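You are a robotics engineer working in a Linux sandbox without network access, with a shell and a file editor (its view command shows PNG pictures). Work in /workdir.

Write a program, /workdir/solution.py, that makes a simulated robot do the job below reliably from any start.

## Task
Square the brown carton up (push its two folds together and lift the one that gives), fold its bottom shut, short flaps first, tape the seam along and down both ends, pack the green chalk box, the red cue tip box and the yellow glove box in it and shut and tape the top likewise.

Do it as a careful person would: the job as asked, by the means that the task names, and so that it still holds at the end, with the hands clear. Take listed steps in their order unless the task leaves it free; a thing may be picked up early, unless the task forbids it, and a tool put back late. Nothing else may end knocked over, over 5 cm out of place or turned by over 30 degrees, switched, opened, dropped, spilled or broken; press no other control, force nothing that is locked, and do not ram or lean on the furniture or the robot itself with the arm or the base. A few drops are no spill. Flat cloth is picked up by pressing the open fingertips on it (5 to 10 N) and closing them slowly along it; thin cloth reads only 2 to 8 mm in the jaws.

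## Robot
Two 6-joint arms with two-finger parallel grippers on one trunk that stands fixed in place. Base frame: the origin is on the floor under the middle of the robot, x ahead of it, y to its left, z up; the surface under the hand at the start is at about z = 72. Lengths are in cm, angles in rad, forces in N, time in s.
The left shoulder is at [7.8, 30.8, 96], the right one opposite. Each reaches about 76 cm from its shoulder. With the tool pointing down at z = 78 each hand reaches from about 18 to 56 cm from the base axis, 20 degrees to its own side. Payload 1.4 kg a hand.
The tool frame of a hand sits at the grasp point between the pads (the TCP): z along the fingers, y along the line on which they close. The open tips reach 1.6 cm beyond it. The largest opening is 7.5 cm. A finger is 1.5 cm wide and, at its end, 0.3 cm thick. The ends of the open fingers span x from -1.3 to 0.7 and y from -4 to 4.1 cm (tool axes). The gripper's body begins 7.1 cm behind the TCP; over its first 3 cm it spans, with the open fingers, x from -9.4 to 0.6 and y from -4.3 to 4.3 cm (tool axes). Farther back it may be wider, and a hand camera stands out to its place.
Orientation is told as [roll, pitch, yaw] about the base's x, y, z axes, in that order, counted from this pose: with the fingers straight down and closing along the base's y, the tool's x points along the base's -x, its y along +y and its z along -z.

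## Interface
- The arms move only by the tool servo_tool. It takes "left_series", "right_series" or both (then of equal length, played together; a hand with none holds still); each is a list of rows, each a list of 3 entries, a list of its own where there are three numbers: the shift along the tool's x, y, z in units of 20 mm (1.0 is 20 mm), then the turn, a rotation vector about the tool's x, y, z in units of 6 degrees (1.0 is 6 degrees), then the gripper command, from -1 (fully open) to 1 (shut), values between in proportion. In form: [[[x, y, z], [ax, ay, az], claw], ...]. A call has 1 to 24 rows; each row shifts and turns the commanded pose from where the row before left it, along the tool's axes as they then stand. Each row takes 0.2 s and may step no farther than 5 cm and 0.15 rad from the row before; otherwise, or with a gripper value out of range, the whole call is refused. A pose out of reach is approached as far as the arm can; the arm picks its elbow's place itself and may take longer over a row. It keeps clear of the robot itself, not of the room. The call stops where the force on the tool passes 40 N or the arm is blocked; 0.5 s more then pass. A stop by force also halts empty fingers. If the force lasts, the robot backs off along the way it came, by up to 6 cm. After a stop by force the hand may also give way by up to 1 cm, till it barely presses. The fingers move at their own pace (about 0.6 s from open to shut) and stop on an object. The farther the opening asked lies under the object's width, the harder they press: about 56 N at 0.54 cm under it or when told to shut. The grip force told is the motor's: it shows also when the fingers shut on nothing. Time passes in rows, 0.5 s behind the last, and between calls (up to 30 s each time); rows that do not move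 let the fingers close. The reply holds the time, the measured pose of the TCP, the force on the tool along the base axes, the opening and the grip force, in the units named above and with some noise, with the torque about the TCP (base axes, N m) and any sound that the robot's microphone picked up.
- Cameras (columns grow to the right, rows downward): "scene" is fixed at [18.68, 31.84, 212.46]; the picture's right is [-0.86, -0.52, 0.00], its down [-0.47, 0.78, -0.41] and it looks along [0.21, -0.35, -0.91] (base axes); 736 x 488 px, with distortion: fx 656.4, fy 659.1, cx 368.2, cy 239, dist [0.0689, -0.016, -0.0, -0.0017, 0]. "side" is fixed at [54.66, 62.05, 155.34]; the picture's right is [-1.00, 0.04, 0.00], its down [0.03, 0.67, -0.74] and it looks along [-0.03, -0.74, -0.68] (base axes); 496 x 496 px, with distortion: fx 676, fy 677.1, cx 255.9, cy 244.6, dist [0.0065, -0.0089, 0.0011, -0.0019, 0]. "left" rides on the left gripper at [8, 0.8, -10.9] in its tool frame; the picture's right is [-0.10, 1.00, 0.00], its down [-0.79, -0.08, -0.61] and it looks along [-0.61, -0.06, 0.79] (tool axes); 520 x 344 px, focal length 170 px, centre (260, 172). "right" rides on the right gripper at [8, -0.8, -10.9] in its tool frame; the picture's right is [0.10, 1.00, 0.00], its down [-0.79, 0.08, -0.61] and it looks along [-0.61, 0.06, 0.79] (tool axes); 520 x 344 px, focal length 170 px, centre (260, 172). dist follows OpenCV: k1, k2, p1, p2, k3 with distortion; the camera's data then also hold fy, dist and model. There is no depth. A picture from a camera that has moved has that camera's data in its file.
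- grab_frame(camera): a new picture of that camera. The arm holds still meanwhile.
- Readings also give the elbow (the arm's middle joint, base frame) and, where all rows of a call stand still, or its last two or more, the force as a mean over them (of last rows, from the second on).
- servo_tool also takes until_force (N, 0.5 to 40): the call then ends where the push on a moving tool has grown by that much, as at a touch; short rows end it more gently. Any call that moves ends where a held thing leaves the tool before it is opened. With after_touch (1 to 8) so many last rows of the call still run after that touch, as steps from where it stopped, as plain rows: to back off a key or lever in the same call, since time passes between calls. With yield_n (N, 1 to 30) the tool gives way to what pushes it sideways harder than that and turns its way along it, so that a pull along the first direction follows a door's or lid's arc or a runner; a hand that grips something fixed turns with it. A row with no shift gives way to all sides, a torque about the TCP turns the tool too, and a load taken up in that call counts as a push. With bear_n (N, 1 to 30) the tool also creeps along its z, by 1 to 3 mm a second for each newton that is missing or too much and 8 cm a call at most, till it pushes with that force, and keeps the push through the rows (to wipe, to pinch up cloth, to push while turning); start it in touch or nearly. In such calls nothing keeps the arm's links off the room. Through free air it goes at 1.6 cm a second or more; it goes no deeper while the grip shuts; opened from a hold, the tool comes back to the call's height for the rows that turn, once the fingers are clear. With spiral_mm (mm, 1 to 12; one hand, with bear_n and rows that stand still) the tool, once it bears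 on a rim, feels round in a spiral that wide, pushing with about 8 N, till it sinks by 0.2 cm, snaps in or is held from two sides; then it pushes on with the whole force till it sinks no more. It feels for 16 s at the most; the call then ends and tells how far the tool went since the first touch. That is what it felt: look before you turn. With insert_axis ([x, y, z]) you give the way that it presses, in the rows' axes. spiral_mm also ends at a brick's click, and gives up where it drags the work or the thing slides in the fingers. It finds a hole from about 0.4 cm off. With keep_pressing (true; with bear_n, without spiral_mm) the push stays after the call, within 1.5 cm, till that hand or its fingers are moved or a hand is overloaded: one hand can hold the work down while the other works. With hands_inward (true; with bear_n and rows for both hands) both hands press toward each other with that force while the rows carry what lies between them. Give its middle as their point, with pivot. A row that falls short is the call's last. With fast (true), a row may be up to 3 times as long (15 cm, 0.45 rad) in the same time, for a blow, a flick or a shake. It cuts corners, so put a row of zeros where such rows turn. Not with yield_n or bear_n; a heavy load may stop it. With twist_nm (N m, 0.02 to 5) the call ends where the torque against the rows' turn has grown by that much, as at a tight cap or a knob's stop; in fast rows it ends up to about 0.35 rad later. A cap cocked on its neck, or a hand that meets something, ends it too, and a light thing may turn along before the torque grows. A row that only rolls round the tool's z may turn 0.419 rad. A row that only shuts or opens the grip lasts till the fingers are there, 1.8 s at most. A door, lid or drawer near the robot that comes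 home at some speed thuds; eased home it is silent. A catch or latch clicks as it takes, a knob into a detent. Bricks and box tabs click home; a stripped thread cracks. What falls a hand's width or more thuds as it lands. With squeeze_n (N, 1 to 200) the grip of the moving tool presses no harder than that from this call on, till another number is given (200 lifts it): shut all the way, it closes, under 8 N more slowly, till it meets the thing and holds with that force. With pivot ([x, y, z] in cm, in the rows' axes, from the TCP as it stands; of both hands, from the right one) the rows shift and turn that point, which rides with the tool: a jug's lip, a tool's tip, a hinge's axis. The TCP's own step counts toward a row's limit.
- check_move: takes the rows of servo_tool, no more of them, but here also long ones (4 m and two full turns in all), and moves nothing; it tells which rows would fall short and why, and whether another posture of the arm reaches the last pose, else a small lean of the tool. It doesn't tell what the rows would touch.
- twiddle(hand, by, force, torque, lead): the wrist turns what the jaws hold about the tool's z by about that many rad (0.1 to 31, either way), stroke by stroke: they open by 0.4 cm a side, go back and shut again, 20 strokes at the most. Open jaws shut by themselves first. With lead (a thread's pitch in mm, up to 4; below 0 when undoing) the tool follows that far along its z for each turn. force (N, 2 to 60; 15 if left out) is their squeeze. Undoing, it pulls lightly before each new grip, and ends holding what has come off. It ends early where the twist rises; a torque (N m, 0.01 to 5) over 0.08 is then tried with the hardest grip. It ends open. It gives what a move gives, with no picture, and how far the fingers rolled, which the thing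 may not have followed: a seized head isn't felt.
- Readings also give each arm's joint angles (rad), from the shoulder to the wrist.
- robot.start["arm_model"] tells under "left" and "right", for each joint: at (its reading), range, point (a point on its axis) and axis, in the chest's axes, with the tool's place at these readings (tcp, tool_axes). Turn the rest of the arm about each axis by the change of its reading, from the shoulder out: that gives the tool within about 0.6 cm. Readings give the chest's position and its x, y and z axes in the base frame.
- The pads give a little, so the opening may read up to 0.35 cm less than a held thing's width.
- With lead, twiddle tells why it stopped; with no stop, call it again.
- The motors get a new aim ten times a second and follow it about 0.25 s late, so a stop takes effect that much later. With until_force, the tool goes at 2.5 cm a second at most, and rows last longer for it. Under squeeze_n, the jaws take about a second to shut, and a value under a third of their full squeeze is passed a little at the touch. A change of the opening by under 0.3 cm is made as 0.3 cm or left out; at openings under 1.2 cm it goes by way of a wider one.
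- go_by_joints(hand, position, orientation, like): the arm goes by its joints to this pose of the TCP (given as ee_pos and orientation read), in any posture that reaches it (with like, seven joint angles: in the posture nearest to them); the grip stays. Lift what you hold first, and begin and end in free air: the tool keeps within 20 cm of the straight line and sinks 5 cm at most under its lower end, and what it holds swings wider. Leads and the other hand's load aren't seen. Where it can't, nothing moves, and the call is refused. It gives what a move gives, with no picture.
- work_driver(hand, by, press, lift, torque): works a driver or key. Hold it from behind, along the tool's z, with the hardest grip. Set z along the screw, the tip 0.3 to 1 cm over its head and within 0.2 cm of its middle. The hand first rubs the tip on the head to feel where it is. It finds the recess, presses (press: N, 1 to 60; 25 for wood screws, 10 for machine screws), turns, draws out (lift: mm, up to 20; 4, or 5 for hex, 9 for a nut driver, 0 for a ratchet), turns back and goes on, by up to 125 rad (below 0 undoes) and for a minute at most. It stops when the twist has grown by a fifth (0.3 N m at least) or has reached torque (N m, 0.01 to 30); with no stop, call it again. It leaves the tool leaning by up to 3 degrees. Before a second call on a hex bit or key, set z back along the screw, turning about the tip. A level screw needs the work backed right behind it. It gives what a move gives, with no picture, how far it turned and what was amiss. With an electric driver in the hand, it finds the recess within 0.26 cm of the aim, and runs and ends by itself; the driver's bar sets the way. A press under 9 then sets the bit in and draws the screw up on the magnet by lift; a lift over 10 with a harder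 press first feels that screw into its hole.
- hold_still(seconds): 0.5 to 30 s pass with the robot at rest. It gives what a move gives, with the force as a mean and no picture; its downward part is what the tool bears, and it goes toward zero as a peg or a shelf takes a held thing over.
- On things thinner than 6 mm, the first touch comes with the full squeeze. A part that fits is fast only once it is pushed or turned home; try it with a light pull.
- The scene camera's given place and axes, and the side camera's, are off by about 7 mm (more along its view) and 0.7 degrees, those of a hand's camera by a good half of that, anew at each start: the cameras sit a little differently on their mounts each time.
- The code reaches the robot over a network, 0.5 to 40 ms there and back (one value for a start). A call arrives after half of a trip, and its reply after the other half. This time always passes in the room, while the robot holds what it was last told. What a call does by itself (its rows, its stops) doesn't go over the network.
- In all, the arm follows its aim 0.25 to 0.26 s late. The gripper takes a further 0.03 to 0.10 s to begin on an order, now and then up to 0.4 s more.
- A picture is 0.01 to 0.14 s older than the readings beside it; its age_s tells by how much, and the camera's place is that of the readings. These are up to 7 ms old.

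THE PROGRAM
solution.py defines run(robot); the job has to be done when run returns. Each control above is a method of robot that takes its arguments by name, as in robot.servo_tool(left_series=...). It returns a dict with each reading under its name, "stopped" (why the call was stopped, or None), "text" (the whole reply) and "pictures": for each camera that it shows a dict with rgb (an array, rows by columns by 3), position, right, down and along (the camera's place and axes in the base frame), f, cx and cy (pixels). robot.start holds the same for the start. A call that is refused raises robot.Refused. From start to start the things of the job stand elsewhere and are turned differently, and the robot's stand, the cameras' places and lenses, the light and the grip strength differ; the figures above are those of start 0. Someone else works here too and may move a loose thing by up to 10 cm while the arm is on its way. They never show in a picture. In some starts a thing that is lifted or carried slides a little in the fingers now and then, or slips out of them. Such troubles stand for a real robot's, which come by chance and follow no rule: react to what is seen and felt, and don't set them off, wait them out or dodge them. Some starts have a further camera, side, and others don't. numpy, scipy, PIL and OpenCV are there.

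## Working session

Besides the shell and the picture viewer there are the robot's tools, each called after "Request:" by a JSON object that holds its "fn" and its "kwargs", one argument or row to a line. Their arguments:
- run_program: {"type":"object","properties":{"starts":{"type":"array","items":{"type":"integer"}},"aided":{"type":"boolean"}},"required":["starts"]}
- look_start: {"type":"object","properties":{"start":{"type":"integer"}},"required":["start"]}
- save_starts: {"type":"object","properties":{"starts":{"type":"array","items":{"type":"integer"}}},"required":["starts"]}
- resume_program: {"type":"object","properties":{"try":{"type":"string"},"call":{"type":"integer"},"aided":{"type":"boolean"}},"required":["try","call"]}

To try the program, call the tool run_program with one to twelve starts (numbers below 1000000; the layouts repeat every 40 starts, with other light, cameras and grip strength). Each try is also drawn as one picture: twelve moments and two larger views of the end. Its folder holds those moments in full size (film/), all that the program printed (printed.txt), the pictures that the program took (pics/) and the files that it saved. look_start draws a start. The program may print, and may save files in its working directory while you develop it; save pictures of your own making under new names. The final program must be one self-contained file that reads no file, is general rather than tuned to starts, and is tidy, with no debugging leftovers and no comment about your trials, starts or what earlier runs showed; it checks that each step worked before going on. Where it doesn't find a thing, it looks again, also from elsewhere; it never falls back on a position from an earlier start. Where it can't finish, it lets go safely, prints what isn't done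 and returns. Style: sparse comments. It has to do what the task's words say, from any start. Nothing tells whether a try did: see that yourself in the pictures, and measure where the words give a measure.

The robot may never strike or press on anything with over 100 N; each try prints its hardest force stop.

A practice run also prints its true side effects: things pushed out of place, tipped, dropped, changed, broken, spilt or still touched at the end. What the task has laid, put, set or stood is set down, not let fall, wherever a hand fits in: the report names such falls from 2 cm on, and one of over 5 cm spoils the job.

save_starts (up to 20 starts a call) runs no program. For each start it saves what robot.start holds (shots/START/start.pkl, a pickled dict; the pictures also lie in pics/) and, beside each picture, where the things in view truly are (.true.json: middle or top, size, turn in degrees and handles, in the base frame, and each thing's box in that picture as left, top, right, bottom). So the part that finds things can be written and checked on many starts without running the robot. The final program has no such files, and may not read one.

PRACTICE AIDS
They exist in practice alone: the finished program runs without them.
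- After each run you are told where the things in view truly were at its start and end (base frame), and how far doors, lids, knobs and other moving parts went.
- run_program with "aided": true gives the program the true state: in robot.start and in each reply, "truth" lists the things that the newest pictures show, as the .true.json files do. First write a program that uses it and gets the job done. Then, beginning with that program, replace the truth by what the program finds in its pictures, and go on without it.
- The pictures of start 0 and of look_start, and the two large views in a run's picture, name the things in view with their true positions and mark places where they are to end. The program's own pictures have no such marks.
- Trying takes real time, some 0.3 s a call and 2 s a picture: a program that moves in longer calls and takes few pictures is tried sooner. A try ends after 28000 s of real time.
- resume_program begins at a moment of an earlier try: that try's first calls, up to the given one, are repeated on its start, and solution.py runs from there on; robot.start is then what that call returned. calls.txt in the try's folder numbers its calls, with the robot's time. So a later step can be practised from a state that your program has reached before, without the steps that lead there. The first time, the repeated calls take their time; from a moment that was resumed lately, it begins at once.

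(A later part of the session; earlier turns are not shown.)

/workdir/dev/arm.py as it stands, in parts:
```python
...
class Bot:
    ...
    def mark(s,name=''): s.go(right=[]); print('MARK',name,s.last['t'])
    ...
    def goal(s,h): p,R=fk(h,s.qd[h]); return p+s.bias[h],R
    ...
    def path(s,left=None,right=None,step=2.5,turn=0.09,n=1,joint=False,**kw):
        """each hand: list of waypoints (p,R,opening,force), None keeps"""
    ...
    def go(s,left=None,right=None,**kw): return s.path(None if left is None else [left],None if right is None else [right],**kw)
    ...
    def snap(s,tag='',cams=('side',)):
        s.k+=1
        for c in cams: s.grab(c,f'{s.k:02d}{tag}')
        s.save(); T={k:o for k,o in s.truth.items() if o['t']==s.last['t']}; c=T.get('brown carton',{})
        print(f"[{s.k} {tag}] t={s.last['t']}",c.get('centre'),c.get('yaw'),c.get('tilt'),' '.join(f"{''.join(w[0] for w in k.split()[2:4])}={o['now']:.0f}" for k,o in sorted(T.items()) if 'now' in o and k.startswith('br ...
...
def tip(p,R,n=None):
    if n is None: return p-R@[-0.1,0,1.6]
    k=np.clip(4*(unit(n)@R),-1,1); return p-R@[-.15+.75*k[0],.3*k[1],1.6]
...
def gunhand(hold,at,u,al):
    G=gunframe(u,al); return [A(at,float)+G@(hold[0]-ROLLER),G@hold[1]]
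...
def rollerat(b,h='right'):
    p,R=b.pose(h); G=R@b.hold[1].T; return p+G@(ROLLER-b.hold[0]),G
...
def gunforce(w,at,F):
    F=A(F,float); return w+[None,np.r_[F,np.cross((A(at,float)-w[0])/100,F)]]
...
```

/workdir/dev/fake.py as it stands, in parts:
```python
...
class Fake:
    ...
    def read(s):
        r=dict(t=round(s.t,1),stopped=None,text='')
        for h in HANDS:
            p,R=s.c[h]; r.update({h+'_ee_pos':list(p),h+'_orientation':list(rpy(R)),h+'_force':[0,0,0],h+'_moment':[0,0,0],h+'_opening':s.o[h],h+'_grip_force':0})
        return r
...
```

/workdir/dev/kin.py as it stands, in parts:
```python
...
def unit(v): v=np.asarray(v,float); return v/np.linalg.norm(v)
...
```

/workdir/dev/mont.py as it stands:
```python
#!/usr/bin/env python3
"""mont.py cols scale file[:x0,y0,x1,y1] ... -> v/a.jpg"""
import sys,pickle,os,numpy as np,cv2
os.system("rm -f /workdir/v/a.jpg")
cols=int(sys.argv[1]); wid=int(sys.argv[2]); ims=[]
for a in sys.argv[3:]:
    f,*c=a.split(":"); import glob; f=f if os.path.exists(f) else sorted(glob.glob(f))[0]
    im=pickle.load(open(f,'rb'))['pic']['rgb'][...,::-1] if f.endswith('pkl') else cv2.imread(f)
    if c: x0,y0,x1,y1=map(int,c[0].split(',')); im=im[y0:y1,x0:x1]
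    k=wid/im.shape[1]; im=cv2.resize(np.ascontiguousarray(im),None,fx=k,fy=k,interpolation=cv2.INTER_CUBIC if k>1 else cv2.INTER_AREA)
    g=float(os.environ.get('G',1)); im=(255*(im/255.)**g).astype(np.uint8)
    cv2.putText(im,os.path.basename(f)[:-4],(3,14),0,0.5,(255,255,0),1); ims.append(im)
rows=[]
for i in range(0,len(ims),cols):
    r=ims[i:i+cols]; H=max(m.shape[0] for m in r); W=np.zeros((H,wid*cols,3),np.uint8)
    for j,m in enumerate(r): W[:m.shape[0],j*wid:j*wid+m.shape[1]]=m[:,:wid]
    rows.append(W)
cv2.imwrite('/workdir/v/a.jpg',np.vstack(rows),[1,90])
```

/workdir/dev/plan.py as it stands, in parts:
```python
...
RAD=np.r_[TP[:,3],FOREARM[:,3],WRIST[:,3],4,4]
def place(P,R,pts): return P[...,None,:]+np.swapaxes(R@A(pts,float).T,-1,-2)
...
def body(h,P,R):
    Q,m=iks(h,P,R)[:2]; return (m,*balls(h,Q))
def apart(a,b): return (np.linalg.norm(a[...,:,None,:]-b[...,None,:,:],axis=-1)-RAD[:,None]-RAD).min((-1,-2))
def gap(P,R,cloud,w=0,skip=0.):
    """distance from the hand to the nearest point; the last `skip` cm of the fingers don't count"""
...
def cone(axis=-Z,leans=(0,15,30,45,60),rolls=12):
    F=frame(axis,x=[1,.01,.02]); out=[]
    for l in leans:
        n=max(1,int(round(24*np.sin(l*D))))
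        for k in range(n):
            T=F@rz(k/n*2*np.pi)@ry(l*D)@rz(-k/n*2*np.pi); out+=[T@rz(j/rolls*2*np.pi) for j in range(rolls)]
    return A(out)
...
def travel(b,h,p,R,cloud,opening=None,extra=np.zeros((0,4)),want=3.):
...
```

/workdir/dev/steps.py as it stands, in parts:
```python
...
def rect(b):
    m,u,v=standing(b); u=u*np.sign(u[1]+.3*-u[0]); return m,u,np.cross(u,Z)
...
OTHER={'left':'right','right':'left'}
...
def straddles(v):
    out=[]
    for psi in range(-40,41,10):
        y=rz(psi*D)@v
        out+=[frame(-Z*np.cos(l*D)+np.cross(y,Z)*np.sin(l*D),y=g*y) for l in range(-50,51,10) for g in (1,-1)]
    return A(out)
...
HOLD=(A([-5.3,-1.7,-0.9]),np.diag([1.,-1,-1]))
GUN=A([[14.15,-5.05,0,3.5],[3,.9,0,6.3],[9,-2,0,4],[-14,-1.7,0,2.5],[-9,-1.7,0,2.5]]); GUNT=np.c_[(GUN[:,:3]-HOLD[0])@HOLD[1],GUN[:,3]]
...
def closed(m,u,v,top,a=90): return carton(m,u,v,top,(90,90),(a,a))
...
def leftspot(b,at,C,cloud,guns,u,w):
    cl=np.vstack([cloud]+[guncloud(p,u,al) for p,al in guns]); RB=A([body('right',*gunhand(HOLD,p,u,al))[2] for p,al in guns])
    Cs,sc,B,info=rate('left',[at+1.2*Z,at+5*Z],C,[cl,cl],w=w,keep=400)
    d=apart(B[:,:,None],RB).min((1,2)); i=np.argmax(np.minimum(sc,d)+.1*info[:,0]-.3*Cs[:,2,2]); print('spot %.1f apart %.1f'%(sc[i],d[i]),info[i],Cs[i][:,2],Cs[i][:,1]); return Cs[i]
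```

```bash
cd /workdir; grep -n "259.4" runs/052_start2/calls.txt; python3 - <<'E'
s=open('dev/steps.py').read()
s=s.replace("d=apart(B[:,:,None],RB).min((1,2)); i=np.argmax(np.minimum(sc,d)+.1*info[:,0]-.3*Cs[:,2,2])","d=apart(B[:,:,None],RB).min((1,2)); GS=np.vstack([place(*gunhand(HOLD,p,u,al),GUNT[:,:3]) for p,al in guns]); e=(np.linalg.norm(B[:,:,9:,None]-GS,axis=-1)-RAD[9:,None]-np.tile(GUN[:,3],len(guns))).min((1,2,3)); d=np.minimum(d,e+2); i=np.argmax(np.minimum(sc,d-3)+.05*d+.1*info[:,0]-.3*Cs[:,2,2])")
open('dev/steps.py','w').write(s)
E
cat > /tmp/t.py <<'E'
import sys; sys.path.insert(0,'/workdir/dev')
from steps import *
for phi in (135,150,162):
  for top in (18.1,10.7):
    m=A([39,-7.4,72]); u=rz(phi*D)@[1,0,0]; v=np.cross(u,Z); T=m+top*Z; cl=closed(m,u,v,top-.4); print('phi',phi,'top',top)
    G=[(T-14*u-6*Z,82),(T-12.5*u+1.2*Z,82),(T-4*u+1.2*Z,78),(T+12.6*u-7*Z,70),(T+12.6*u-7*Z,40),(T+13*u+1*Z,40),(T+13*u+1*Z,50),(T+16*u-8*Z,60)]
    print(A([body('right',*gunhand(HOLD,p,u,a))[:2] for p,a in G]).T)
    for s in (7,): print(' A',s,end=' '); leftspot(None,T+s*u,straddles(v),cl,G[:3],u,5)
    for s in (-4,0,4): print(' B',s,end=' '); leftspot(None,T+s*u+5.5*v,cone(leans=(25,35,45,55)),cl,[(T+k*u+1.2*Z,a) for k,a in ((-4,78),(0,70),(4,65),(8,55),(12,45))]+G[3:5],u,0)
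E
python3 /tmp/t.py
```

```text
164:164 259.4 s servo_tool
165:165 259.4 s grab_frame
phi 135 top 18.1
[[ 0.7   0.84  0.69  0.45  0.36  0.74  0.72  0.51]
 [23.96 27.43 22.16  7.21  3.45 10.88 12.1   4.  ]]
 A 7 spot 3.3 apart 8.1 [0.84 8.03 1.09] [ 0.54 -0.54 -0.64] [0.71 0.71 0.  ]
 B -4 spot 1.9 apart 5.3 [ 0.36 26.63  0.63] [-0.25 -0.78 -0.57] [-0.9   0.41 -0.17]
 B 0 spot 2.8 apart 5.4 [ 0.32 25.86  0.92] [-0.25 -0.78 -0.57] [-0.13  0.61 -0.78]
 B 4 spot 3.1 apart 5.4 [ 0.7  17.77  1.02] [ 0.01 -0.82 -0.57] [ 0.5   0.5  -0.71]
phi 135 top 10.7
[[ 0.35  0.67  0.47  0.18  0.02  0.39  0.5   0.12]
 [18.56 23.18 18.14  3.23 -1.82  3.86  5.25 -0.72]]
 A 7 spot 3.3 apart 8.1 [0.69 4.34 1.09] [ 0.54 -0.54 -0.64] [0.71 0.71 0.  ]
 B -4 spot 2.7 apart 5.2 [ 0.71 20.41  0.9 ] [ 0.01 -0.82 -0.57] [-0.01  0.57 -0.82]
 B 0 spot 2.8 apart 5.7 [ 0.55 22.46  0.92] [-0.25 -0.78 -0.57] [-0.13  0.61 -0.78]
 B 4 spot 3.6 apart 6.1 [ 0.58 19.18  1.2 ] [-0.25 -0.78 -0.57] [ 0.37  0.47 -0.8 ]
phi 150 top 18.1
[[ 0.54  0.57  0.77  0.27  0.26  0.44  0.47  0.26]
 [27.6  31.69 24.89  7.58  3.3  10.79 12.07  3.87]]
 A 7 spot 3.3 apart 8.1 [0.91 5.69 1.09] [ 0.66 -0.38 -0.64] [ 0.5   0.87 -0.  ]
 B -4 spot 3.4 apart 6.4 [ 0.72 23.08  1.12] [ 0.07 -0.7  -0.71] [ 0.02  0.71 -0.7 ]
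 B 0 spot 3.7 apart 10.2 [ 0.37 23.46  1.29] [-0.25 -0.78 -0.57] [ 0.37  0.47 -0.8 ]
 B 4 spot 3.7 apart 10.1 [ 0.5  20.46  1.25] [-0.25 -0.78 -0.57] [ 0.37  0.47 -0.8 ]
phi 150 top 10.7
[[ 0.44  0.57  0.57  0.12 -0.25  0.27  0.26 -0.04]
 [22.91 26.55 21.29  3.78 -2.32  3.7   5.19 -1.01]]
 A 7 spot 2.8 apart 6.8 [0.92 7.99 0.94] [ 0.32 -0.56 -0.77] [ 0.87  0.5  -0.  ]
 B -4 spot 3.4 apart 6.4 [ 0.9  19.51  1.12] [ 0.07 -0.7  -0.71] [ 0.02  0.71 -0.7 ]
 B 0 spot 3.9 apart 10.2 [ 0.59 20.82  1.29] [-0.25 -0.78 -0.57] [ 0.37  0.47 -0.8 ]
 B 4 spot 3.7 apart 10.1 [ 0.59 17.46  1.25] [-0.25 -0.78 -0.57] [ 0.37  0.47 -0.8 ]
phi 162 top 18.1
[[ 0.36  0.38  0.51  0.19  0.01  0.26  0.34  0.09]
 [30.71 34.76 27.27  8.52  3.71 10.99 12.36  4.28]]
 A 7 spot 3.3 apart 8.1 [0.96 4.84 1.09] [ 0.73 -0.24 -0.64] [0.31 0.95 0.  ]
 B -4 spot 3.8 apart 8.4 [ 0.79 22.51  1.28] [ 0.07 -0.7  -0.71] [ 0.02  0.71 -0.7 ]
 B 0 spot 3.8 apart 9.5 [ 0.42 22.54  1.27] [-0.25 -0.78 -0.57] [ 0.37  0.47 -0.8 ]
 B 4 spot 3.8 apart 9.2 [ 0.56 19.28  1.27] [-0.25 -0.78 -0.57] [ 0.37  0.47 -0.8 ]
phi 162 top 10.7
[[ 0.36  0.38  0.51  0.01 -0.6   0.03  0.08 -0.17]
 [26.48 29.5  22.98  5.08 -2.32  4.05  5.69 -0.15]]
 A 7 spot 2.8 apart 6.4 [0.94 4.92 0.94] [ 0.43 -0.48 -0.77] [0.74 0.67 0.  ]
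 B -4 spot 3.8 apart 8.4 [ 0.89 18.85  1.28] [ 0.07 -0.7  -0.71] [ 0.02  0.71 -0.7 ]
 B 0 spot 3.8 apart 9.5 [ 0.59 19.8   1.27] [-0.25 -0.78 -0.57] [ 0.37  0.47 -0.8 ]
 B 4 spot 3.8 apart 9.2 [ 0.59 16.12  1.27] [-0.25 -0.78 -0.57] [ 0.37  0.47 -0.8 ]
```

```bash
cd /workdir; cat > solution.py <<'E'
import sys,os,time
sys.path.insert(0,'/workdir/dev')
from steps import *
def run(robot):
    b=Bot(robot); b.snap()
    m,u,v=rect(b); top=18.1; T=m+top*Z; cl=closed(m,u,v,17.7)
    def gun(s,z,al,F=(0,0),**kw):
        at=T+s*u+z*Z; b.go(right=gunforce(gunhand(HOLD,at,u,al),at,F[0]*u+F[1]*Z),step=.6,**kw)
    def say(tag,cams=('side',)):
        r,G=rollerat(b); b.snap(tag,cams); print('    roller',np.round([(r-T)@k for k in (u,v,Z)],1),'pitch %.0f'%(np.arctan2(-G[2,0],G[2,1])/D),'F',np.round([A(b.last['right_force'])@k for k in (u,v,Z)]))
    R=leftspot(b,T+7*u,straddles(v),cl,[(T-14*u-6*Z,82),(T-12.5*u+1.2*Z,82),(T-4*u+1.2*Z,78)],u,5)
    travel(b,'left',tip(T+7*u+6.5*Z,R,-Z),R,closed(m,u,v,17.7,52),5/abs(R[:,1]@v))
    b.go(left=[tip(T+7*u,R,-Z),None,None,-4*Z],step=.6); b.go(left=[None,None,None,-14*Z])
    travel(b,'right',*gunhand(HOLD,T-16*u-3*Z,u,80),cl,extra=GUNT); b.mark('ready')
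    gun(-14,-6,82); gun(-12.6,-6,82); gun(-12.6,-6,82,(4,0))
    gun(-12.6,-1,82,(3,2)); gun(-12.4,.6,82,(2,2)); gun(-11.6,1.6,82,(1,2)); say('corner'); gun(-10,1.6,82,(1,0)); say('over',('side','scene'))
    gun(-10,1.2,82,(0,-5)); gun(-11,1.2,82,(0,-5)); say('back',('side','scene'))
    gun(-5,1.2,78,(1,-7)); say('-5',('side','scene'))
    at=T+2*u+5.5*v
    R=leftspot(b,at,cone(leans=(25,35,45,55)),cl,[(T+k*u+1.2*Z,a) for k,a in ((-4,78),(0,70),(4,65),(8,55),(12,45))]+[(T+12.6*u-7*Z,al) for al in (70,40)],u,0)
    p,R0=b.goal('left'); b.go(left=[p+3*Z+v,None,None,0*Z])
    b.go(left=[tip(at+2.5*Z,R,-Z),R,0]); b.go(left=[tip(at,R,-Z),None,None,-3*Z],step=.6); b.go(left=[None,None,None,-12*Z]); say('side')
    b.mark('side')
    gun(9,1.2,48,(1,-5)); say('9',('side','scene'))
    gun(11.4,1.2,45,(1,-2)); gun(13,.8,45,(0,0)); gun(13,-1,45,(0,-1)); gun(12.6,-1,45,(-4,0)); say('round')
    gun(12.6,-6,45,(-4,-2)); say('down',('side','scene')); b.mark('down')
    for s,z,al in ((12.6,-6.5,55),(13.2,-7,68),(13.4,-8.5,68)): gun(s,z,al,(-4,-3)); say(f'cut{al}')
    gun(17,-8,60); say('off',('side','scene','left'))
    b.mark()
E
python3 -O dev/fake.py 259.4 2>&1 | grep -v roller
```

```text
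spot 3.3 apart 8.1 [0.92 5.59 1.09] [ 0.67 -0.37 -0.64] [0.48 0.87 0.  ]
travel left room 2.5 (ends 7.4 2.2)
travel right room 1.6 (ends 13.2 1.3)
MARK ready 278.1
spot 3.7 apart 8.2 [ 0.4  22.24  1.24] [-0.19 -0.68 -0.71] [ 0.42  0.6  -0.69]
MARK side 302.2
MARK down 319.2
MARK  327.3
dry run ok
```

Request:
{"fn": "resume_program", "kwargs": {
  "try": "052_start2",
  "call": 165,
  "aided": true
}}

```text
start 2: the program ran to its end; ended at 331 s after 55 calls; force stops 0; side effects: parcel front bottom is still touched; parcel gun is still touched; picture: runs/056_start2/film.png
truly, at the start (base frame, cm): brown carton middle [49.1, -1.1, 72.2], turned -135.0 degrees; green chalk box middle [50.1, 25.5, 73.4], turned 30.0 degrees; brown carton inside top [46.0, 2.1, 79.8], turned -135.0 degrees; red cue tip box middle [65.9, 17.1, 73.5], turned -142.0 degrees; yellow glove box middle [70.9, 5.9, 73.7], turned -83.0 degrees; brown carton back bottom flap middle [32.3, -5.4, 73.1], turned to 0.0 degrees (shut 90.0, open 0.0); brown carton left bottom flap middle [45.6, 7.4, 72.8], turned to 0.0 degrees (shut 90.0, open 0.0); brown carton right bottom flap middle [30.1, -8.1, 72.4], turned to -0.0 degrees (shut 90.0, open 0.0); brown carton front bottom flap middle [42.9, 5.2, 72.2], turned to 0.0 degrees (shut 90.0, open 0.0); brown carton back wall middle [38.5, -11.7, 73.1], turned to 178.0 degrees (shut 90.0, open 0.0); red tape gun middle [19.7, -24.6, 74.9], turned -45.0 degrees; brown carton left wall middle [51.6, 1.4, 72.8], turned to 2.0 degrees (shut 90.0, open 0.0); brown carton back top flap middle [44.8, -17.9, 73.1], turned to 0.0 degrees (shut 90.0, open 0.0); brown carton front top flap middle [55.4, -7.3, 72.2], turned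 to 0.0 degrees (shut 90.0, open 0.0); brown carton left top flap middle [57.6, -4.6, 72.8], turned to 0.0 degrees (shut 90.0, open 0.0)
truly, at the end (base frame, cm): brown carton middle [43.3, -1.2, 84.6], turned 153.0 degrees; green chalk box middle [50.1, 25.5, 73.4], turned 30.0 degrees; brown carton inside top [39.7, -8.0, 89.1], turned 153.0 degrees; red cue tip box middle [65.9, 17.1, 73.5], turned -142.0 degrees; yellow glove box middle [70.9, 5.9, 73.7], turned -83.0 degrees; brown carton front bottom flap middle [41.5, -4.6, 89.7], turned to 90.3 degrees (shut 90.0, open 0.0); red tape gun middle [22.0, 3.0, 96.5], turned -30.0 degrees; brown carton right bottom flap middle [32.8, -4.6, 89.1], turned to 94.0 degrees (shut 90.0, open 0.0); brown carton back bottom flap middle [37.4, -11.2, 89.7], turned to 90.3 degrees (shut 90.0, open 0.0); brown carton left bottom flap middle [46.1, -11.1, 89.3], turned to 90.5 degrees (shut 90.0, open 0.0); brown carton right wall middle [29.5, -2.7, 84.6], turned to 87.6 degrees (shut 90.0, open 0.0); brown carton front top flap middle [43.3, -1.1, 75.8], turned to -1.1 degrees (shut 90.0, open 0.0); brown carton left wall middle [49.4, -13.0, 84.6], turned to 87.6 degrees (shut 90.0, open 0.0); brown carton back wall middle [35.7, -14.5, 84.6], turned to 92.4 degrees (shut 90.0, open 0.0); brown carton left top flap middle [49.4, -13.0, 76.2], turned to 0.0 degrees (shut 90.0, open 0.0); carton leaflet middle [67.8, -30.3, 85.3], turned -135.0 degrees
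truly, parts that move: brown carton back bottom flap turns from 90 (shut) to 0 (open) degrees: 0 at the start, 0 to 90.4 on the way, 90.3 at the end; brown carton left bottom flap turns from 90 (shut) to 0 (open) degrees: 0 at the start, 0 to 90.5 on the way, 90.5 at the end; brown carton right bottom flap turns from 90 (shut) to 0 (open) degrees: -0 at the start, -0 to 94 on the way, 94 at the end; brown carton front bottom flap turns from 90 (shut) to 0 (open) degrees: 0 at the start, 0 to 90.3 on the way, 90.3 at the end; brown carton back wall turns from 90 (shut) to 0 (open) degrees: 178 at the start, 92.4 to 178 on the way, 92.4 at the end; brown carton left wall turns from 90 (shut) to 0 (open) degrees: 2 at the start, 2 to 87.6 on the way, 87.6 at the end; brown carton back top flap turns from 90 (shut) to 0 (open) degrees: 0 at the start, 0 to 2 on the way, 2 at the end; brown carton front top flap turns from 90 (shut) to 0 (open) degrees: 0 at the start, -1.2 to 1.2 on the way, -1.1 at the end
state /workdir/state/259.4_47.11_30.46_-35.23.pkl 0.08000000000000185
[51 ] t=259.4 [43.0, -0.8, 84.6] 151.0 90 bb=52 bw=92 fb=52 ft=1 lb=90 lt=0 lw=88 rb=94 rt=-0 rw=88
spot 3.3 apart 8.1 [0.92 5.59 1.09] [ 0.67 -0.37 -0.64] [0.48 0.87 0.  ]
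travel left room 2.5 (ends 7.4 2.2)
travel right room 1.6 (ends 13.2 1.3)
MARK ready 279.7
[52 corner] t=288.5 [43.0, -0.8, 84.6] 151.0 90 bb=90 bt=1 bw=92 fb=90 ft=1 lb=90 lw=88 rb=94 rt=-0 rw=88
    roller [-10.6   0.6   2.4] pitch 83 F [-0. -1. -9.]
[53 over] t=289.7 [43.0, -0.8, 84.6] 151.0 90 bb=90 bt=1 bw=92 fb=90 ft=1 lb=90 lw=88 rb=94 rt=-0 rw=88
    roller [-8.5  0.2  1.4] pitch 85 F [-7.  4. -3.]
SOUND rip
[54 back] t=292.2 [43.0, -0.8, 84.6] 151.0 90 bb=90 bt=1 bw=92 fb=90 ft=1 lb=90 lw=88 rb=94 rt=-0 rw=88
    roller [-9.7  0.2  1.3] pitch 84 F [ 7. -3. -2.]
SOUND rip
[55 -5] t=295.4 [43.0, -0.8, 84.6] 151.0 90 bb=90 bt=1 bw=92 fb=90 ft=1 lb=90 lw=88 rb=94 rt=-0 rw=88
    roller [-5.1  0.   1.2] pitch 77 F [-6.  4.  3.]
spot 3.7 apart 8.2 [ 0.4  22.24  1.24] [-0.19 -0.68 -0.71] [ 0.42  0.6  -0.69]
[56 side] t=304.4 [43.0, -0.9, 84.6] 151.0 90 bb=90 bw=92 fb=90 ft=1 lb=90 lt=0 lw=88 rb=94 rt=-0 rw=88
    roller [-5.1 -0.   1.2] pitch 77 F [-5.  3.  3.]
MARK side 305.1
SOUND rip, rip, rip
SOUND rip, rip, rip
[57 9] t=314.2 [43.0, -0.9, 84.6] 151.0 90 bb=90 bw=92 fb=90 ft=1 lb=90 lt=0 lw=88 rb=94 rt=-0 rw=88
    roller [9.2 0.3 1.2] pitch 48 F [-1. -0.  4.]
[58 round] t=319.5 [43.0, -0.9, 84.6] 151.0 90 bb=90 bw=92 fb=90 ft=1 lb=90 lt=0 lw=88 rb=94 rt=-0 rw=88
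    roller [12.2 -0.1 -1.1] pitch 43 F [ 8.  4. -4.]
SOUND rip
[59 down] t=321.9 [43.0, -0.9, 84.6] 151.0 90 bb=90 bw=92 fb=90 ft=1 lb=90 lt=0 lw=88 rb=94 rt=-0 rw=88
    roller [12.3 -0.3 -6.5] pitch 43 F [5. 0. 1.]
MARK down 322.7
[60 cut55] t=324.5 [43.2, -0.9, 84.6] 152.0 90 bb=90 bw=92 fb=90 ft=0 lb=90 lt=0 lw=88 rb=94 rt=-0 rw=88
    roller [12.4 -0.2 -6.7] pitch 54 F [ 8.  3. -4.]
[61 cut68] t=326.5 [43.3, -1.0, 84.6] 152.0 90 bb=90 bw=92 fb=90 ft=1 lb=90 lt=0 lw=88 rb=94 rt=-0 rw=88
    roller [13.5  1.2 -5.7] pitch 67 F [ 8. -1. -6.]
[62 cut68] t=327.6 [43.3, -1.0, 84.6] 153.0 90 bb=90 bw=92 fb=90 ft=0 lb=90 lt=0 lw=88 rb=94 rt=-0 rw=88
    roller [13.8  2.2 -6.2] pitch 67 F [ 4. -1.  6.]
[63 off] t=330.4 [43.3, -1.2, 84.6] 153.0 90 bb=90 bt=2 bw=92 fb=90 ft=-1 lb=90 lt=0 lw=88 rb=94 rt=-0 rw=88
    roller [16.8  0.2 -7.8] pitch 59 F [-4. -4. -2.]
MARK  331.3
```

```bash
cd /workdir; G=0.8 python3 dev/mont.py 3 520 'runs/056_start2/55*_scene.pkl:290,110,480,300' 'runs/056_start2/57*_scene.pkl:290,110,530,330' 'runs/056_start2/63*_scene.pkl:290,110,560,330' 'runs/056_start2/57*_side.pkl:180,60,420,300' 'runs/056_start2/63*_side.pkl:220,40,460,280' 'runs/056_start2/63*_left.pkl'; ls runs/056_start2/film
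```

```text
00_230s.png
01_242s.png
02_256s.png
03_259s.png
04_278s.png
05_290s.png
06_296s.png
07_314s.png
08_314s.png
09_322s.png
10_330s.png
11_331s.png
```

View /workdir/v/a.jpg

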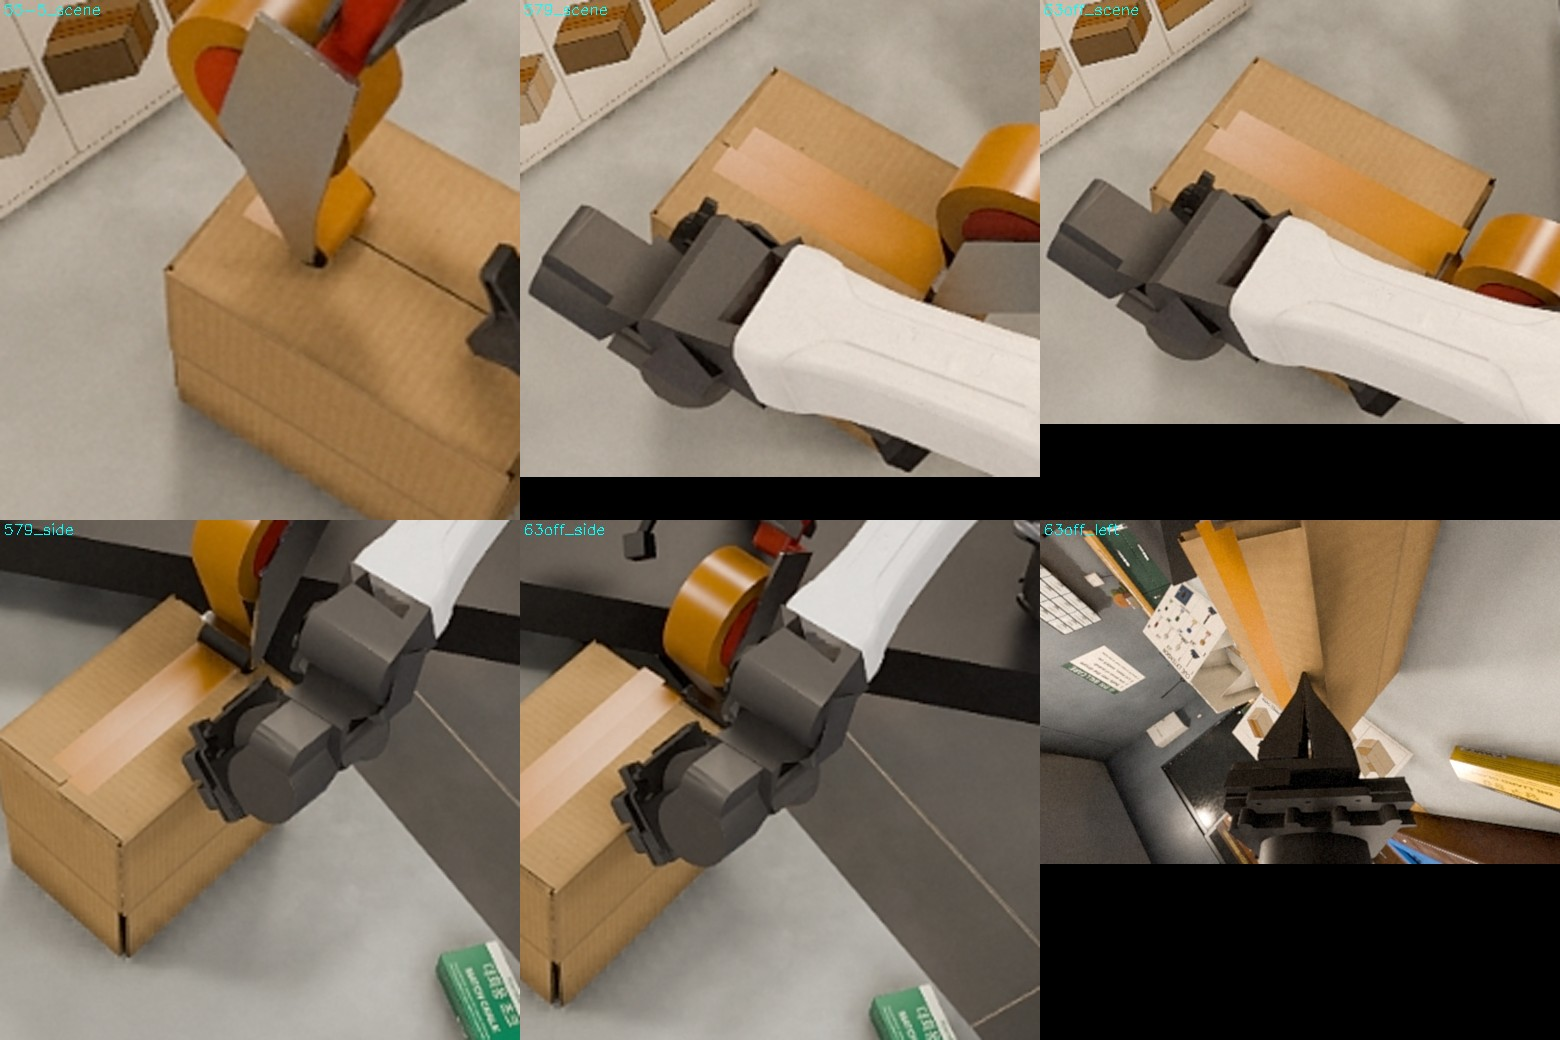

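```bash
cd /workdir; G=0.7 python3 dev/mont.py 3 520 'runs/053_start2/60*_side.pkl:170,150,270,280' 'runs/054_start2/57*_side.pkl:170,150,270,280' 'runs/056_start2/57*_side.pkl:170,150,270,280' runs/056_start2/film/09_322s.png runs/056_start2/film/11_331s.png 'runs/056_start2/63*_left.pkl:100,0,300,130'
```

```text
(no output)
```

View /workdir/v/a.jpg

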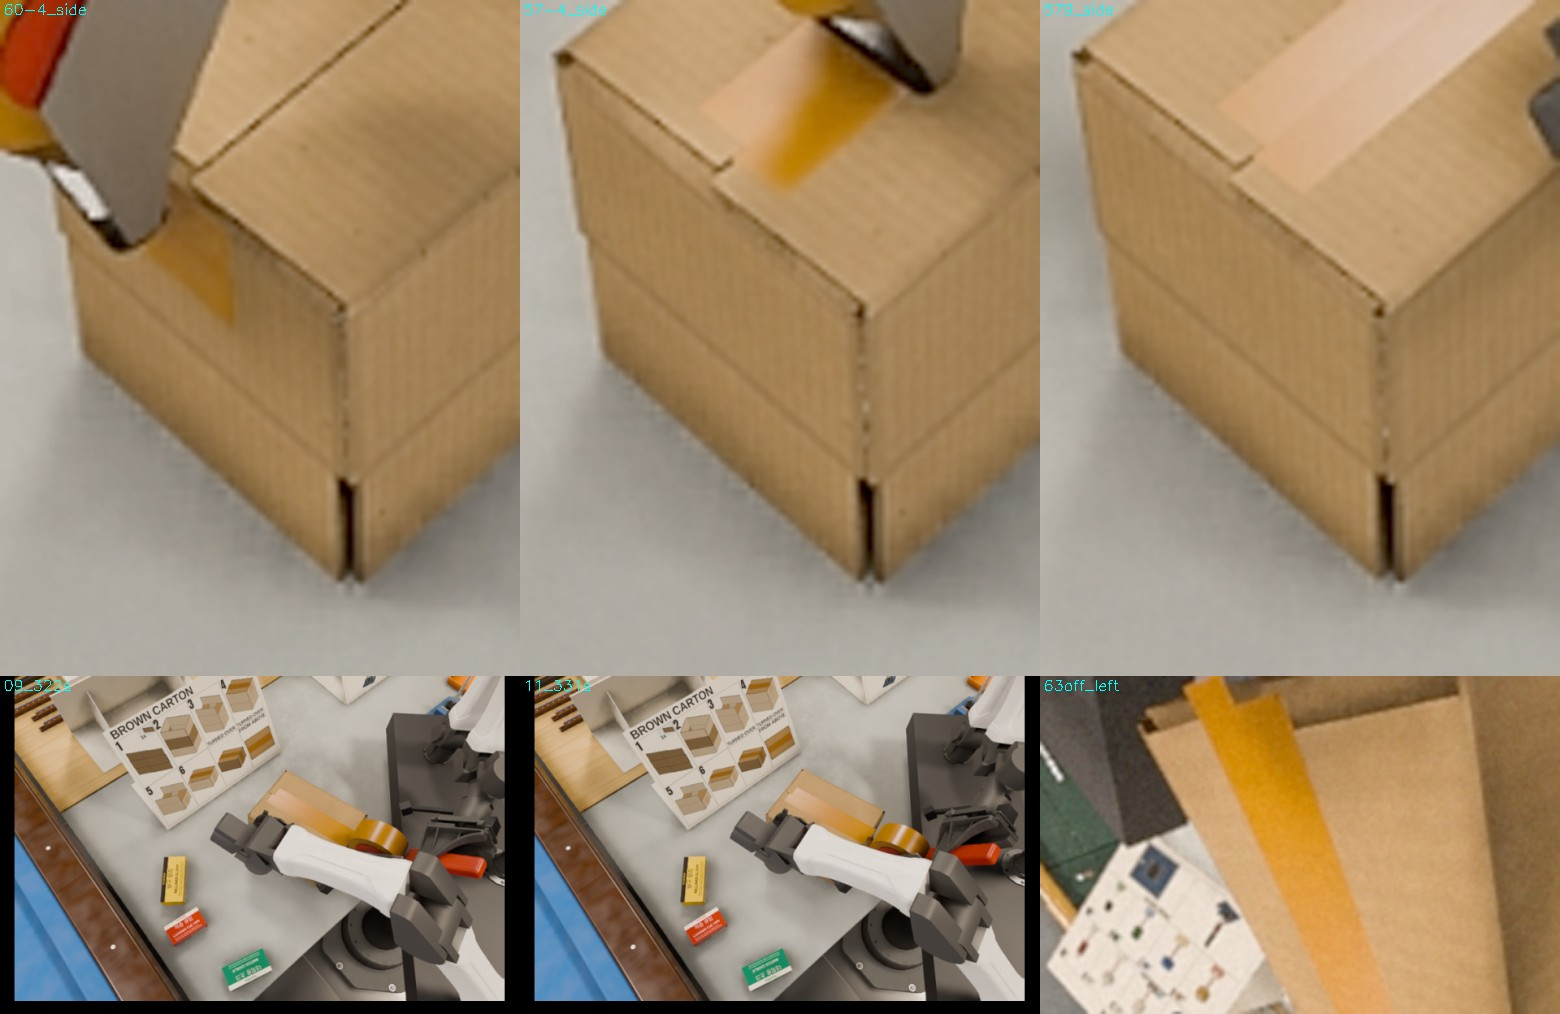

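```bash
cd /workdir; tail -1 runs/056_start2/calls.txt; grep -n "279.7\|322.7\|305.1" runs/056_start2/calls.txt; cat >> dev/steps.py <<'E'
def look(b,h,at,along,cloud,dist=20,name='look'):
    C=cone(unit(along),leans=(0,10,20,30),rolls=16); P=at-C@(A([8,0,-10.9])+dist*A([-.15,0,.99]))
    m,pl,B=body(h,P,C); o=OTHER[h]; s=np.minimum(np.minimum(m*10,pl),np.minimum(apart(B,body(o,*b.goal(o))[2])-2,gap(P,C,cloud)-1))
    i=np.argmax(np.minimum(s,2)+5*C[:,:,2]@unit(along)); print('look %.1f'%s[i],C[i][:,2]); travel(b,h,P[i],C[i],cloud); b.snap(name,(h,))
E
cat > solution.py <<'E'
import sys,os,time
sys.path.insert(0,'/workdir/dev')
from steps import *
def run(robot):
    b=Bot(robot); b.snap()
    m,u,v=rect(b); top=18.1; T=m+top*Z; cl=closed(m,u,v,17.7)
    p,R=b.goal('right'); b.go(right=[p+14*Z]); b.snap('up',('side','scene','left'))
    travel(b,'right',*gunhand(HOLD,T-16*u-3*Z-10*v,u,80),cl,extra=GUNT)
    p,R=b.goal('left'); b.go(left=[p+3*Z,None,None,0*Z]); b.snap('free',('side','scene'))
    look(b,'left',T+11*u-4*Z,-u-.7*Z-.3*v,cl,20); b.snap('x',('scene','side')); b.mark()
E
python3 -O dev/fake.py 331.3 2>&1 | grep -v roller
```

```text
220 331.3 s servo_tool
173:173 279.7 s servo_tool
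196:196 305.1 s servo_tool
209:209 322.7 s servo_tool
travel right room 2.1 (ends 5.4 1.8)
look 2.5 [ 0.6  -0.57 -0.56]
travel left room 3.2 (ends 2.9 4.0)
MARK  347.1
dry run ok
```

Request:
{"fn": "resume_program", "kwargs": {
  "try": "056_start2",
  "call": 220,
  "aided": true
}}

```text
start 2: the program ran to its end; ended at 348 s after 15 calls; force stops 0; side effects: parcel gun is still touched; picture: runs/057_start2/film.png
truly, at the start (base frame, cm): brown carton middle [49.1, -1.1, 72.2], turned -135.0 degrees; green chalk box middle [50.1, 25.5, 73.4], turned 30.0 degrees; brown carton inside top [46.0, 2.1, 79.8], turned -135.0 degrees; red cue tip box middle [65.9, 17.1, 73.5], turned -142.0 degrees; yellow glove box middle [70.9, 5.9, 73.7], turned -83.0 degrees; brown carton back bottom flap middle [32.3, -5.4, 73.1], turned to 0.0 degrees (shut 90.0, open 0.0); brown carton left bottom flap middle [45.6, 7.4, 72.8], turned to 0.0 degrees (shut 90.0, open 0.0); brown carton right bottom flap middle [30.1, -8.1, 72.4], turned to -0.0 degrees (shut 90.0, open 0.0); brown carton front bottom flap middle [42.9, 5.2, 72.2], turned to 0.0 degrees (shut 90.0, open 0.0); brown carton back wall middle [38.5, -11.7, 73.1], turned to 178.0 degrees (shut 90.0, open 0.0); red tape gun middle [19.7, -24.6, 74.9], turned -45.0 degrees; brown carton left wall middle [51.6, 1.4, 72.8], turned to 2.0 degrees (shut 90.0, open 0.0); brown carton back top flap middle [44.8, -17.9, 73.1], turned to 0.0 degrees (shut 90.0, open 0.0); brown carton front top flap middle [55.4, -7.3, 72.2], turned to 0.0 degrees (shut 90.0, open 0.0); brown carton left top flap middle [57.6, -4.6, 72.8], turned to 0.0 degrees (shut 90.0, open 0.0)
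truly, at the end (base frame, cm): brown carton middle [43.4, -0.7, 84.6], turned 153.0 degrees; green chalk box middle [50.1, 25.5, 73.4], turned 30.0 degrees; brown carton inside top [39.9, -7.5, 89.1], turned 153.0 degrees; red cue tip box middle [65.9, 17.1, 73.5], turned -142.0 degrees; yellow glove box middle [70.9, 5.9, 73.7], turned -83.0 degrees; red tape gun middle [51.6, -24.4, 102.0], turned -28.0 degrees; brown carton right wall middle [29.7, -2.3, 84.6], turned to 87.6 degrees (shut 90.0, open 0.0); brown carton right bottom flap middle [33.0, -4.1, 89.1], turned to 93.9 degrees (shut 90.0, open 0.0); brown carton front bottom flap middle [41.7, -4.1, 89.7], turned to 90.3 degrees (shut 90.0, open 0.0); brown carton right top flap middle [29.7, -2.3, 76.2], turned to -0.0 degrees (shut 90.0, open 0.0); brown carton back bottom flap middle [37.6, -10.7, 89.7], turned to 90.3 degrees (shut 90.0, open 0.0); brown carton back wall middle [35.9, -14.1, 84.6], turned to 92.4 degrees (shut 90.0, open 0.0); brown carton left bottom flap middle [46.3, -10.6, 89.3], turned to 90.4 degrees (shut 90.0, open 0.0); brown carton front top flap middle [43.4, -0.7, 75.8], turned to 1.3 degrees (shut 90.0, open 0.0); brown carton left wall middle [49.6, -12.5, 84.6], turned to 87.6 degrees (shut 90.0, open 0.0); brown carton left top flap middle [49.6, -12.5, 76.2], turned to 0.0 degrees (shut 90.0, open 0.0)
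truly, parts that move: brown carton back bottom flap turns from 90 (shut) to 0 (open) degrees: 0 at the start, 0 to 90.4 on the way, 90.3 at the end; brown carton left bottom flap turns from 90 (shut) to 0 (open) degrees: 0 at the start, 0 to 90.5 on the way, 90.4 at the end; brown carton right bottom flap turns from 90 (shut) to 0 (open) degrees: -0 at the start, -0 to 94 on the way, 93.9 at the end; brown carton front bottom flap turns from 90 (shut) to 0 (open) degrees: 0 at the start, 0 to 90.3 on the way, 90.3 at the end; brown carton back wall turns from 90 (shut) to 0 (open) degrees: 178 at the start, 92.4 to 178 on the way, 92.4 at the end; brown carton left wall turns from 90 (shut) to 0 (open) degrees: 2 at the start, 2 to 87.6 on the way, 87.6 at the end; brown carton back top flap turns from 90 (shut) to 0 (open) degrees: 0 at the start, 0 to 0.9 on the way, 0.9 at the end; brown carton front top flap turns from 90 (shut) to 0 (open) degrees: 0 at the start, -1.2 to 1.3 on the way, 1.3 at the end
state /workdir/state/331.3_41.16_18.68_5.7.pkl 0.010000000000005116
[64 ] t=331.3 [43.3, -1.2, 84.6] 153.0 90 bb=90 bt=2 bw=92 fb=90 ft=-1 lb=90 lt=0 lw=88 rb=94 rt=-0 rw=88
SOUND snap
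[65 up] t=333.1 [43.3, -1.2, 84.6] 153.0 90 bb=90 bw=92 fb=90 ft=-1 lb=90 lt=0 lw=88 rb=94 rt=-0 rw=88
travel right room 2.1 (ends 5.4 1.8)
[66 free] t=342.3 [43.4, -0.7, 84.6] 153.0 90 bb=90 bt=1 bw=92 fb=90 ft=1 lb=90 lt=0 lw=88 rb=94 rt=-0 rw=88
look 2.5 [ 0.6  -0.57 -0.56]
travel left room 3.2 (ends 2.9 4.0)
[67 look] t=347.4 [43.4, -0.7, 84.6] 153.0 90 bb=90 bt=1 bw=92 fb=90 ft=1 lb=90 lt=0 lw=88 rb=94 rt=-0 rw=88
[68 x] t=347.4 [43.4, -0.7, 84.6] 153.0 90 bb=90 bt=1 bw=92 fb=90 ft=1 lb=90 lt=0 lw=88 rb=94 rt=-0 rw=88
MARK  348.3
```

```bash
cd /workdir; G=0.8 python3 dev/mont.py 2 760 'runs/057_start2/*up_left.pkl:100,0,360,172' 'runs/057_start2/*look_left.pkl:100,0,420,200' 'runs/057_start2/*free_scene.pkl:290,110,530,330' 'runs/057_start2/*x_scene.pkl:290,110,530,330'
```

```text
(no output)
```

View /workdir/v/a.jpg

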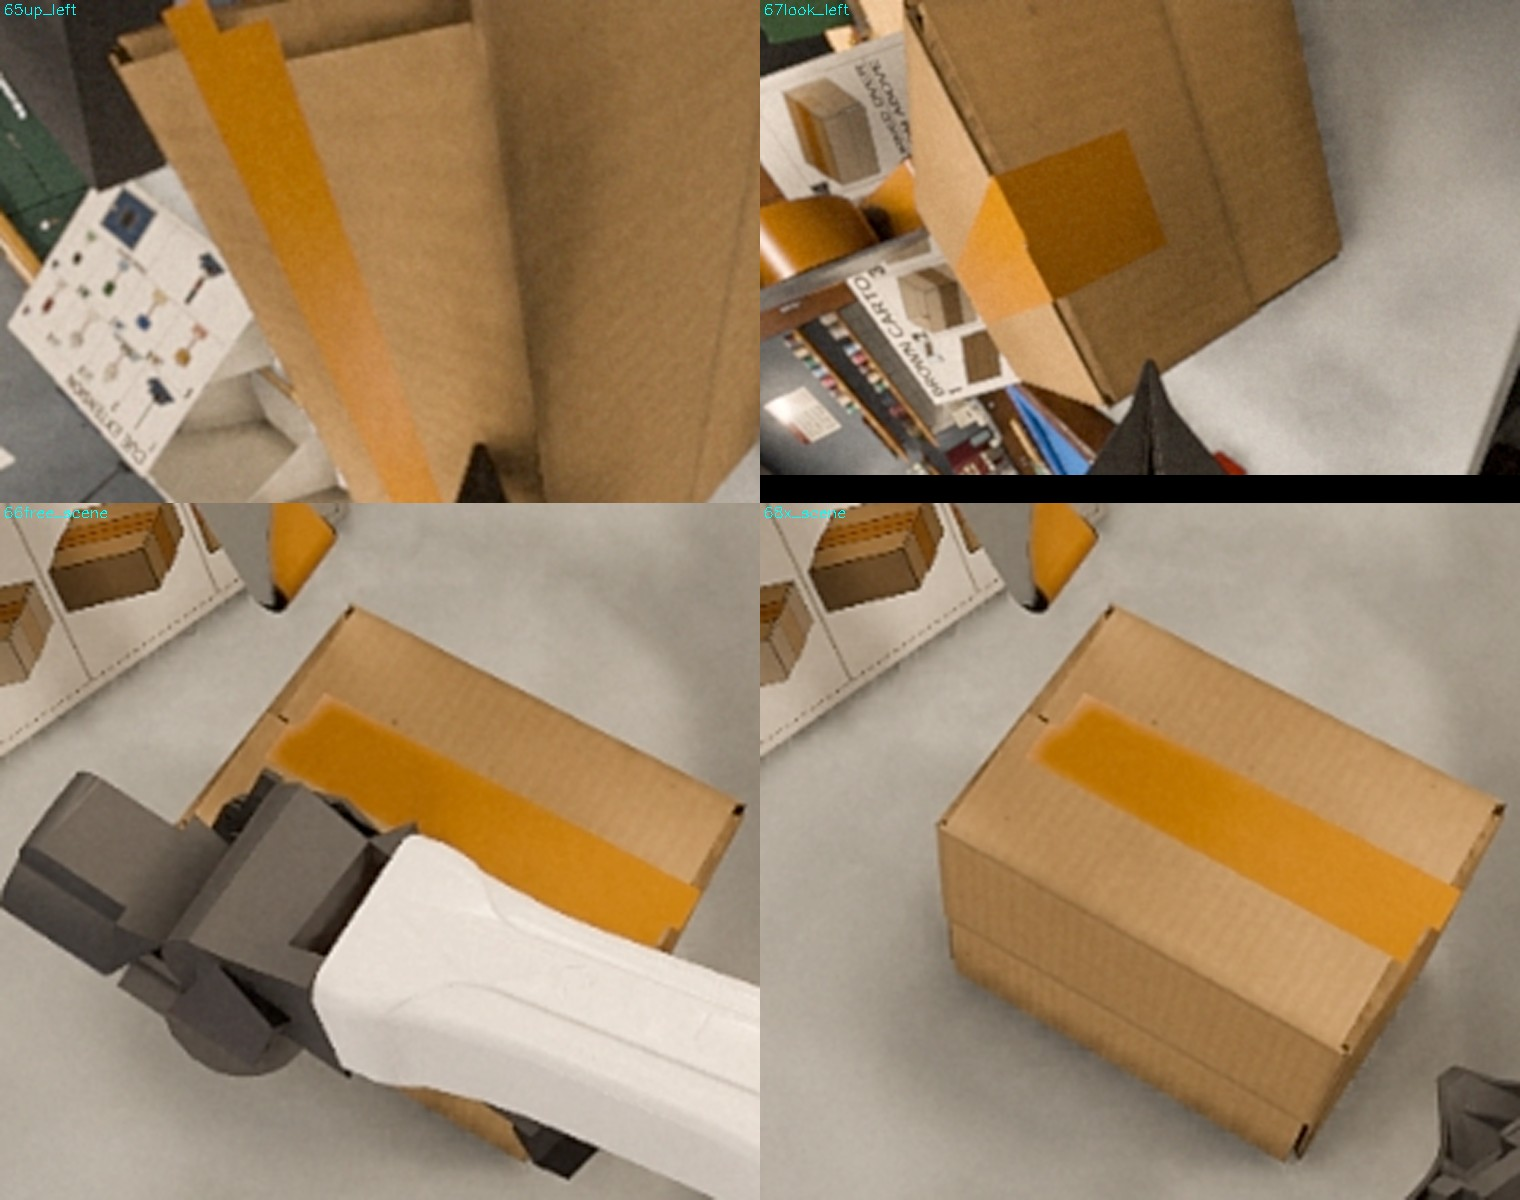

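```bash
cd /workdir
cat > solution.py <<'E'
import sys,os,time
sys.path.insert(0,'/workdir/dev')
from steps import *
def run(robot):
    b=Bot(robot); b.snap()
    m,u,v=rect(b); top=18.1; T=m+top*Z; cl=closed(m,u,v,17.7)
    def gun(s,z,al,F=(0,0),**kw):
        at=T+s*u+z*Z; b.go(right=gunforce(gunhand(HOLD,at,u,al),at,F[0]*u+F[1]*Z),step=.6,**kw)
    def say(tag,cams=()):
        r,G=rollerat(b); print('   ',tag,np.round([(r-T)@k for k in (u,v,Z)],1),'pitch %.0f'%(np.arctan2(-G[2,0],G[2,1])/D),'F',np.round([A(b.last['right_force'])@k for k in (u,v,Z)]))
        if cams: b.snap(tag,cams)
    gun(-14,-5,84); gun(-12.6,-5,84); gun(-12.6,-5,84,(3,0)); say('3N'); gun(-12.6,-5,84,(6,0)); say('6N')
    gun(-12.6,-3,84,(6,0)); say('-3'); gun(-12.6,-1,84,(6,0)); say('-1',('side',))
    for z in (0,.6,1.2,1.8,2.4):
        gun(-12.6,z,84,(5,0)); say(z)
        if (rollerat(b)[0]-T)@u>-11.7: break
    gun(-11,1.2,82,(1,-4)); say('on'); gun(-11,1.2,82,(1,-7)); say('press',('side',))
    gun(-5,1.2,78,(1,-7)); say('-5',('side','scene'))
    at=T+2*u+5.5*v
    R=leftspot(b,at,cone(leans=(25,35,45,55)),cl,[(T+k*u+1.2*Z,a) for k,a in ((-4,78),(0,70),(4,65),(8,55),(12,45))]+[(T+12.6*u-7*Z,al) for al in (70,40)],u,0)
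    p,R0=b.goal('left'); b.go(left=[p+3*Z+v,None,None,0*Z])
    b.go(left=[tip(at+2.5*Z,R,-Z),R,0]); b.go(left=[tip(at,R,-Z),None,None,-3*Z],step=.6); b.go(left=[None,None,None,-14*Z])
    gun(9,1.2,48,(1,-6))
    gun(11.4,1.2,45,(1,-3)); gun(13,.8,45,(0,0)); gun(13,-1,45,(0,-1)); gun(12.6,-1,45,(-5,0)); say('round')
    gun(12.6,-4,45,(-5,-2)); say('down'); b.mark('down')
    for al in (55,65,75,85,95,105):
        f=max(1.2,2.5*np.cos((114-al)*D)); gun(11.4+f,-4,al,(-6,-1)); say(f'cut{al}',('side',) if al in (75,105) else ())
    b.mark()
E
python3 -O dev/fake.py 279.7 2>&1 | grep -v pitch
```

```text
spot 3.7 apart 8.2 [ 0.4  22.24  1.24] [-0.19 -0.68 -0.71] [ 0.42  0.6  -0.69]
MARK down 318.3
MARK  329.2
dry run ok
```

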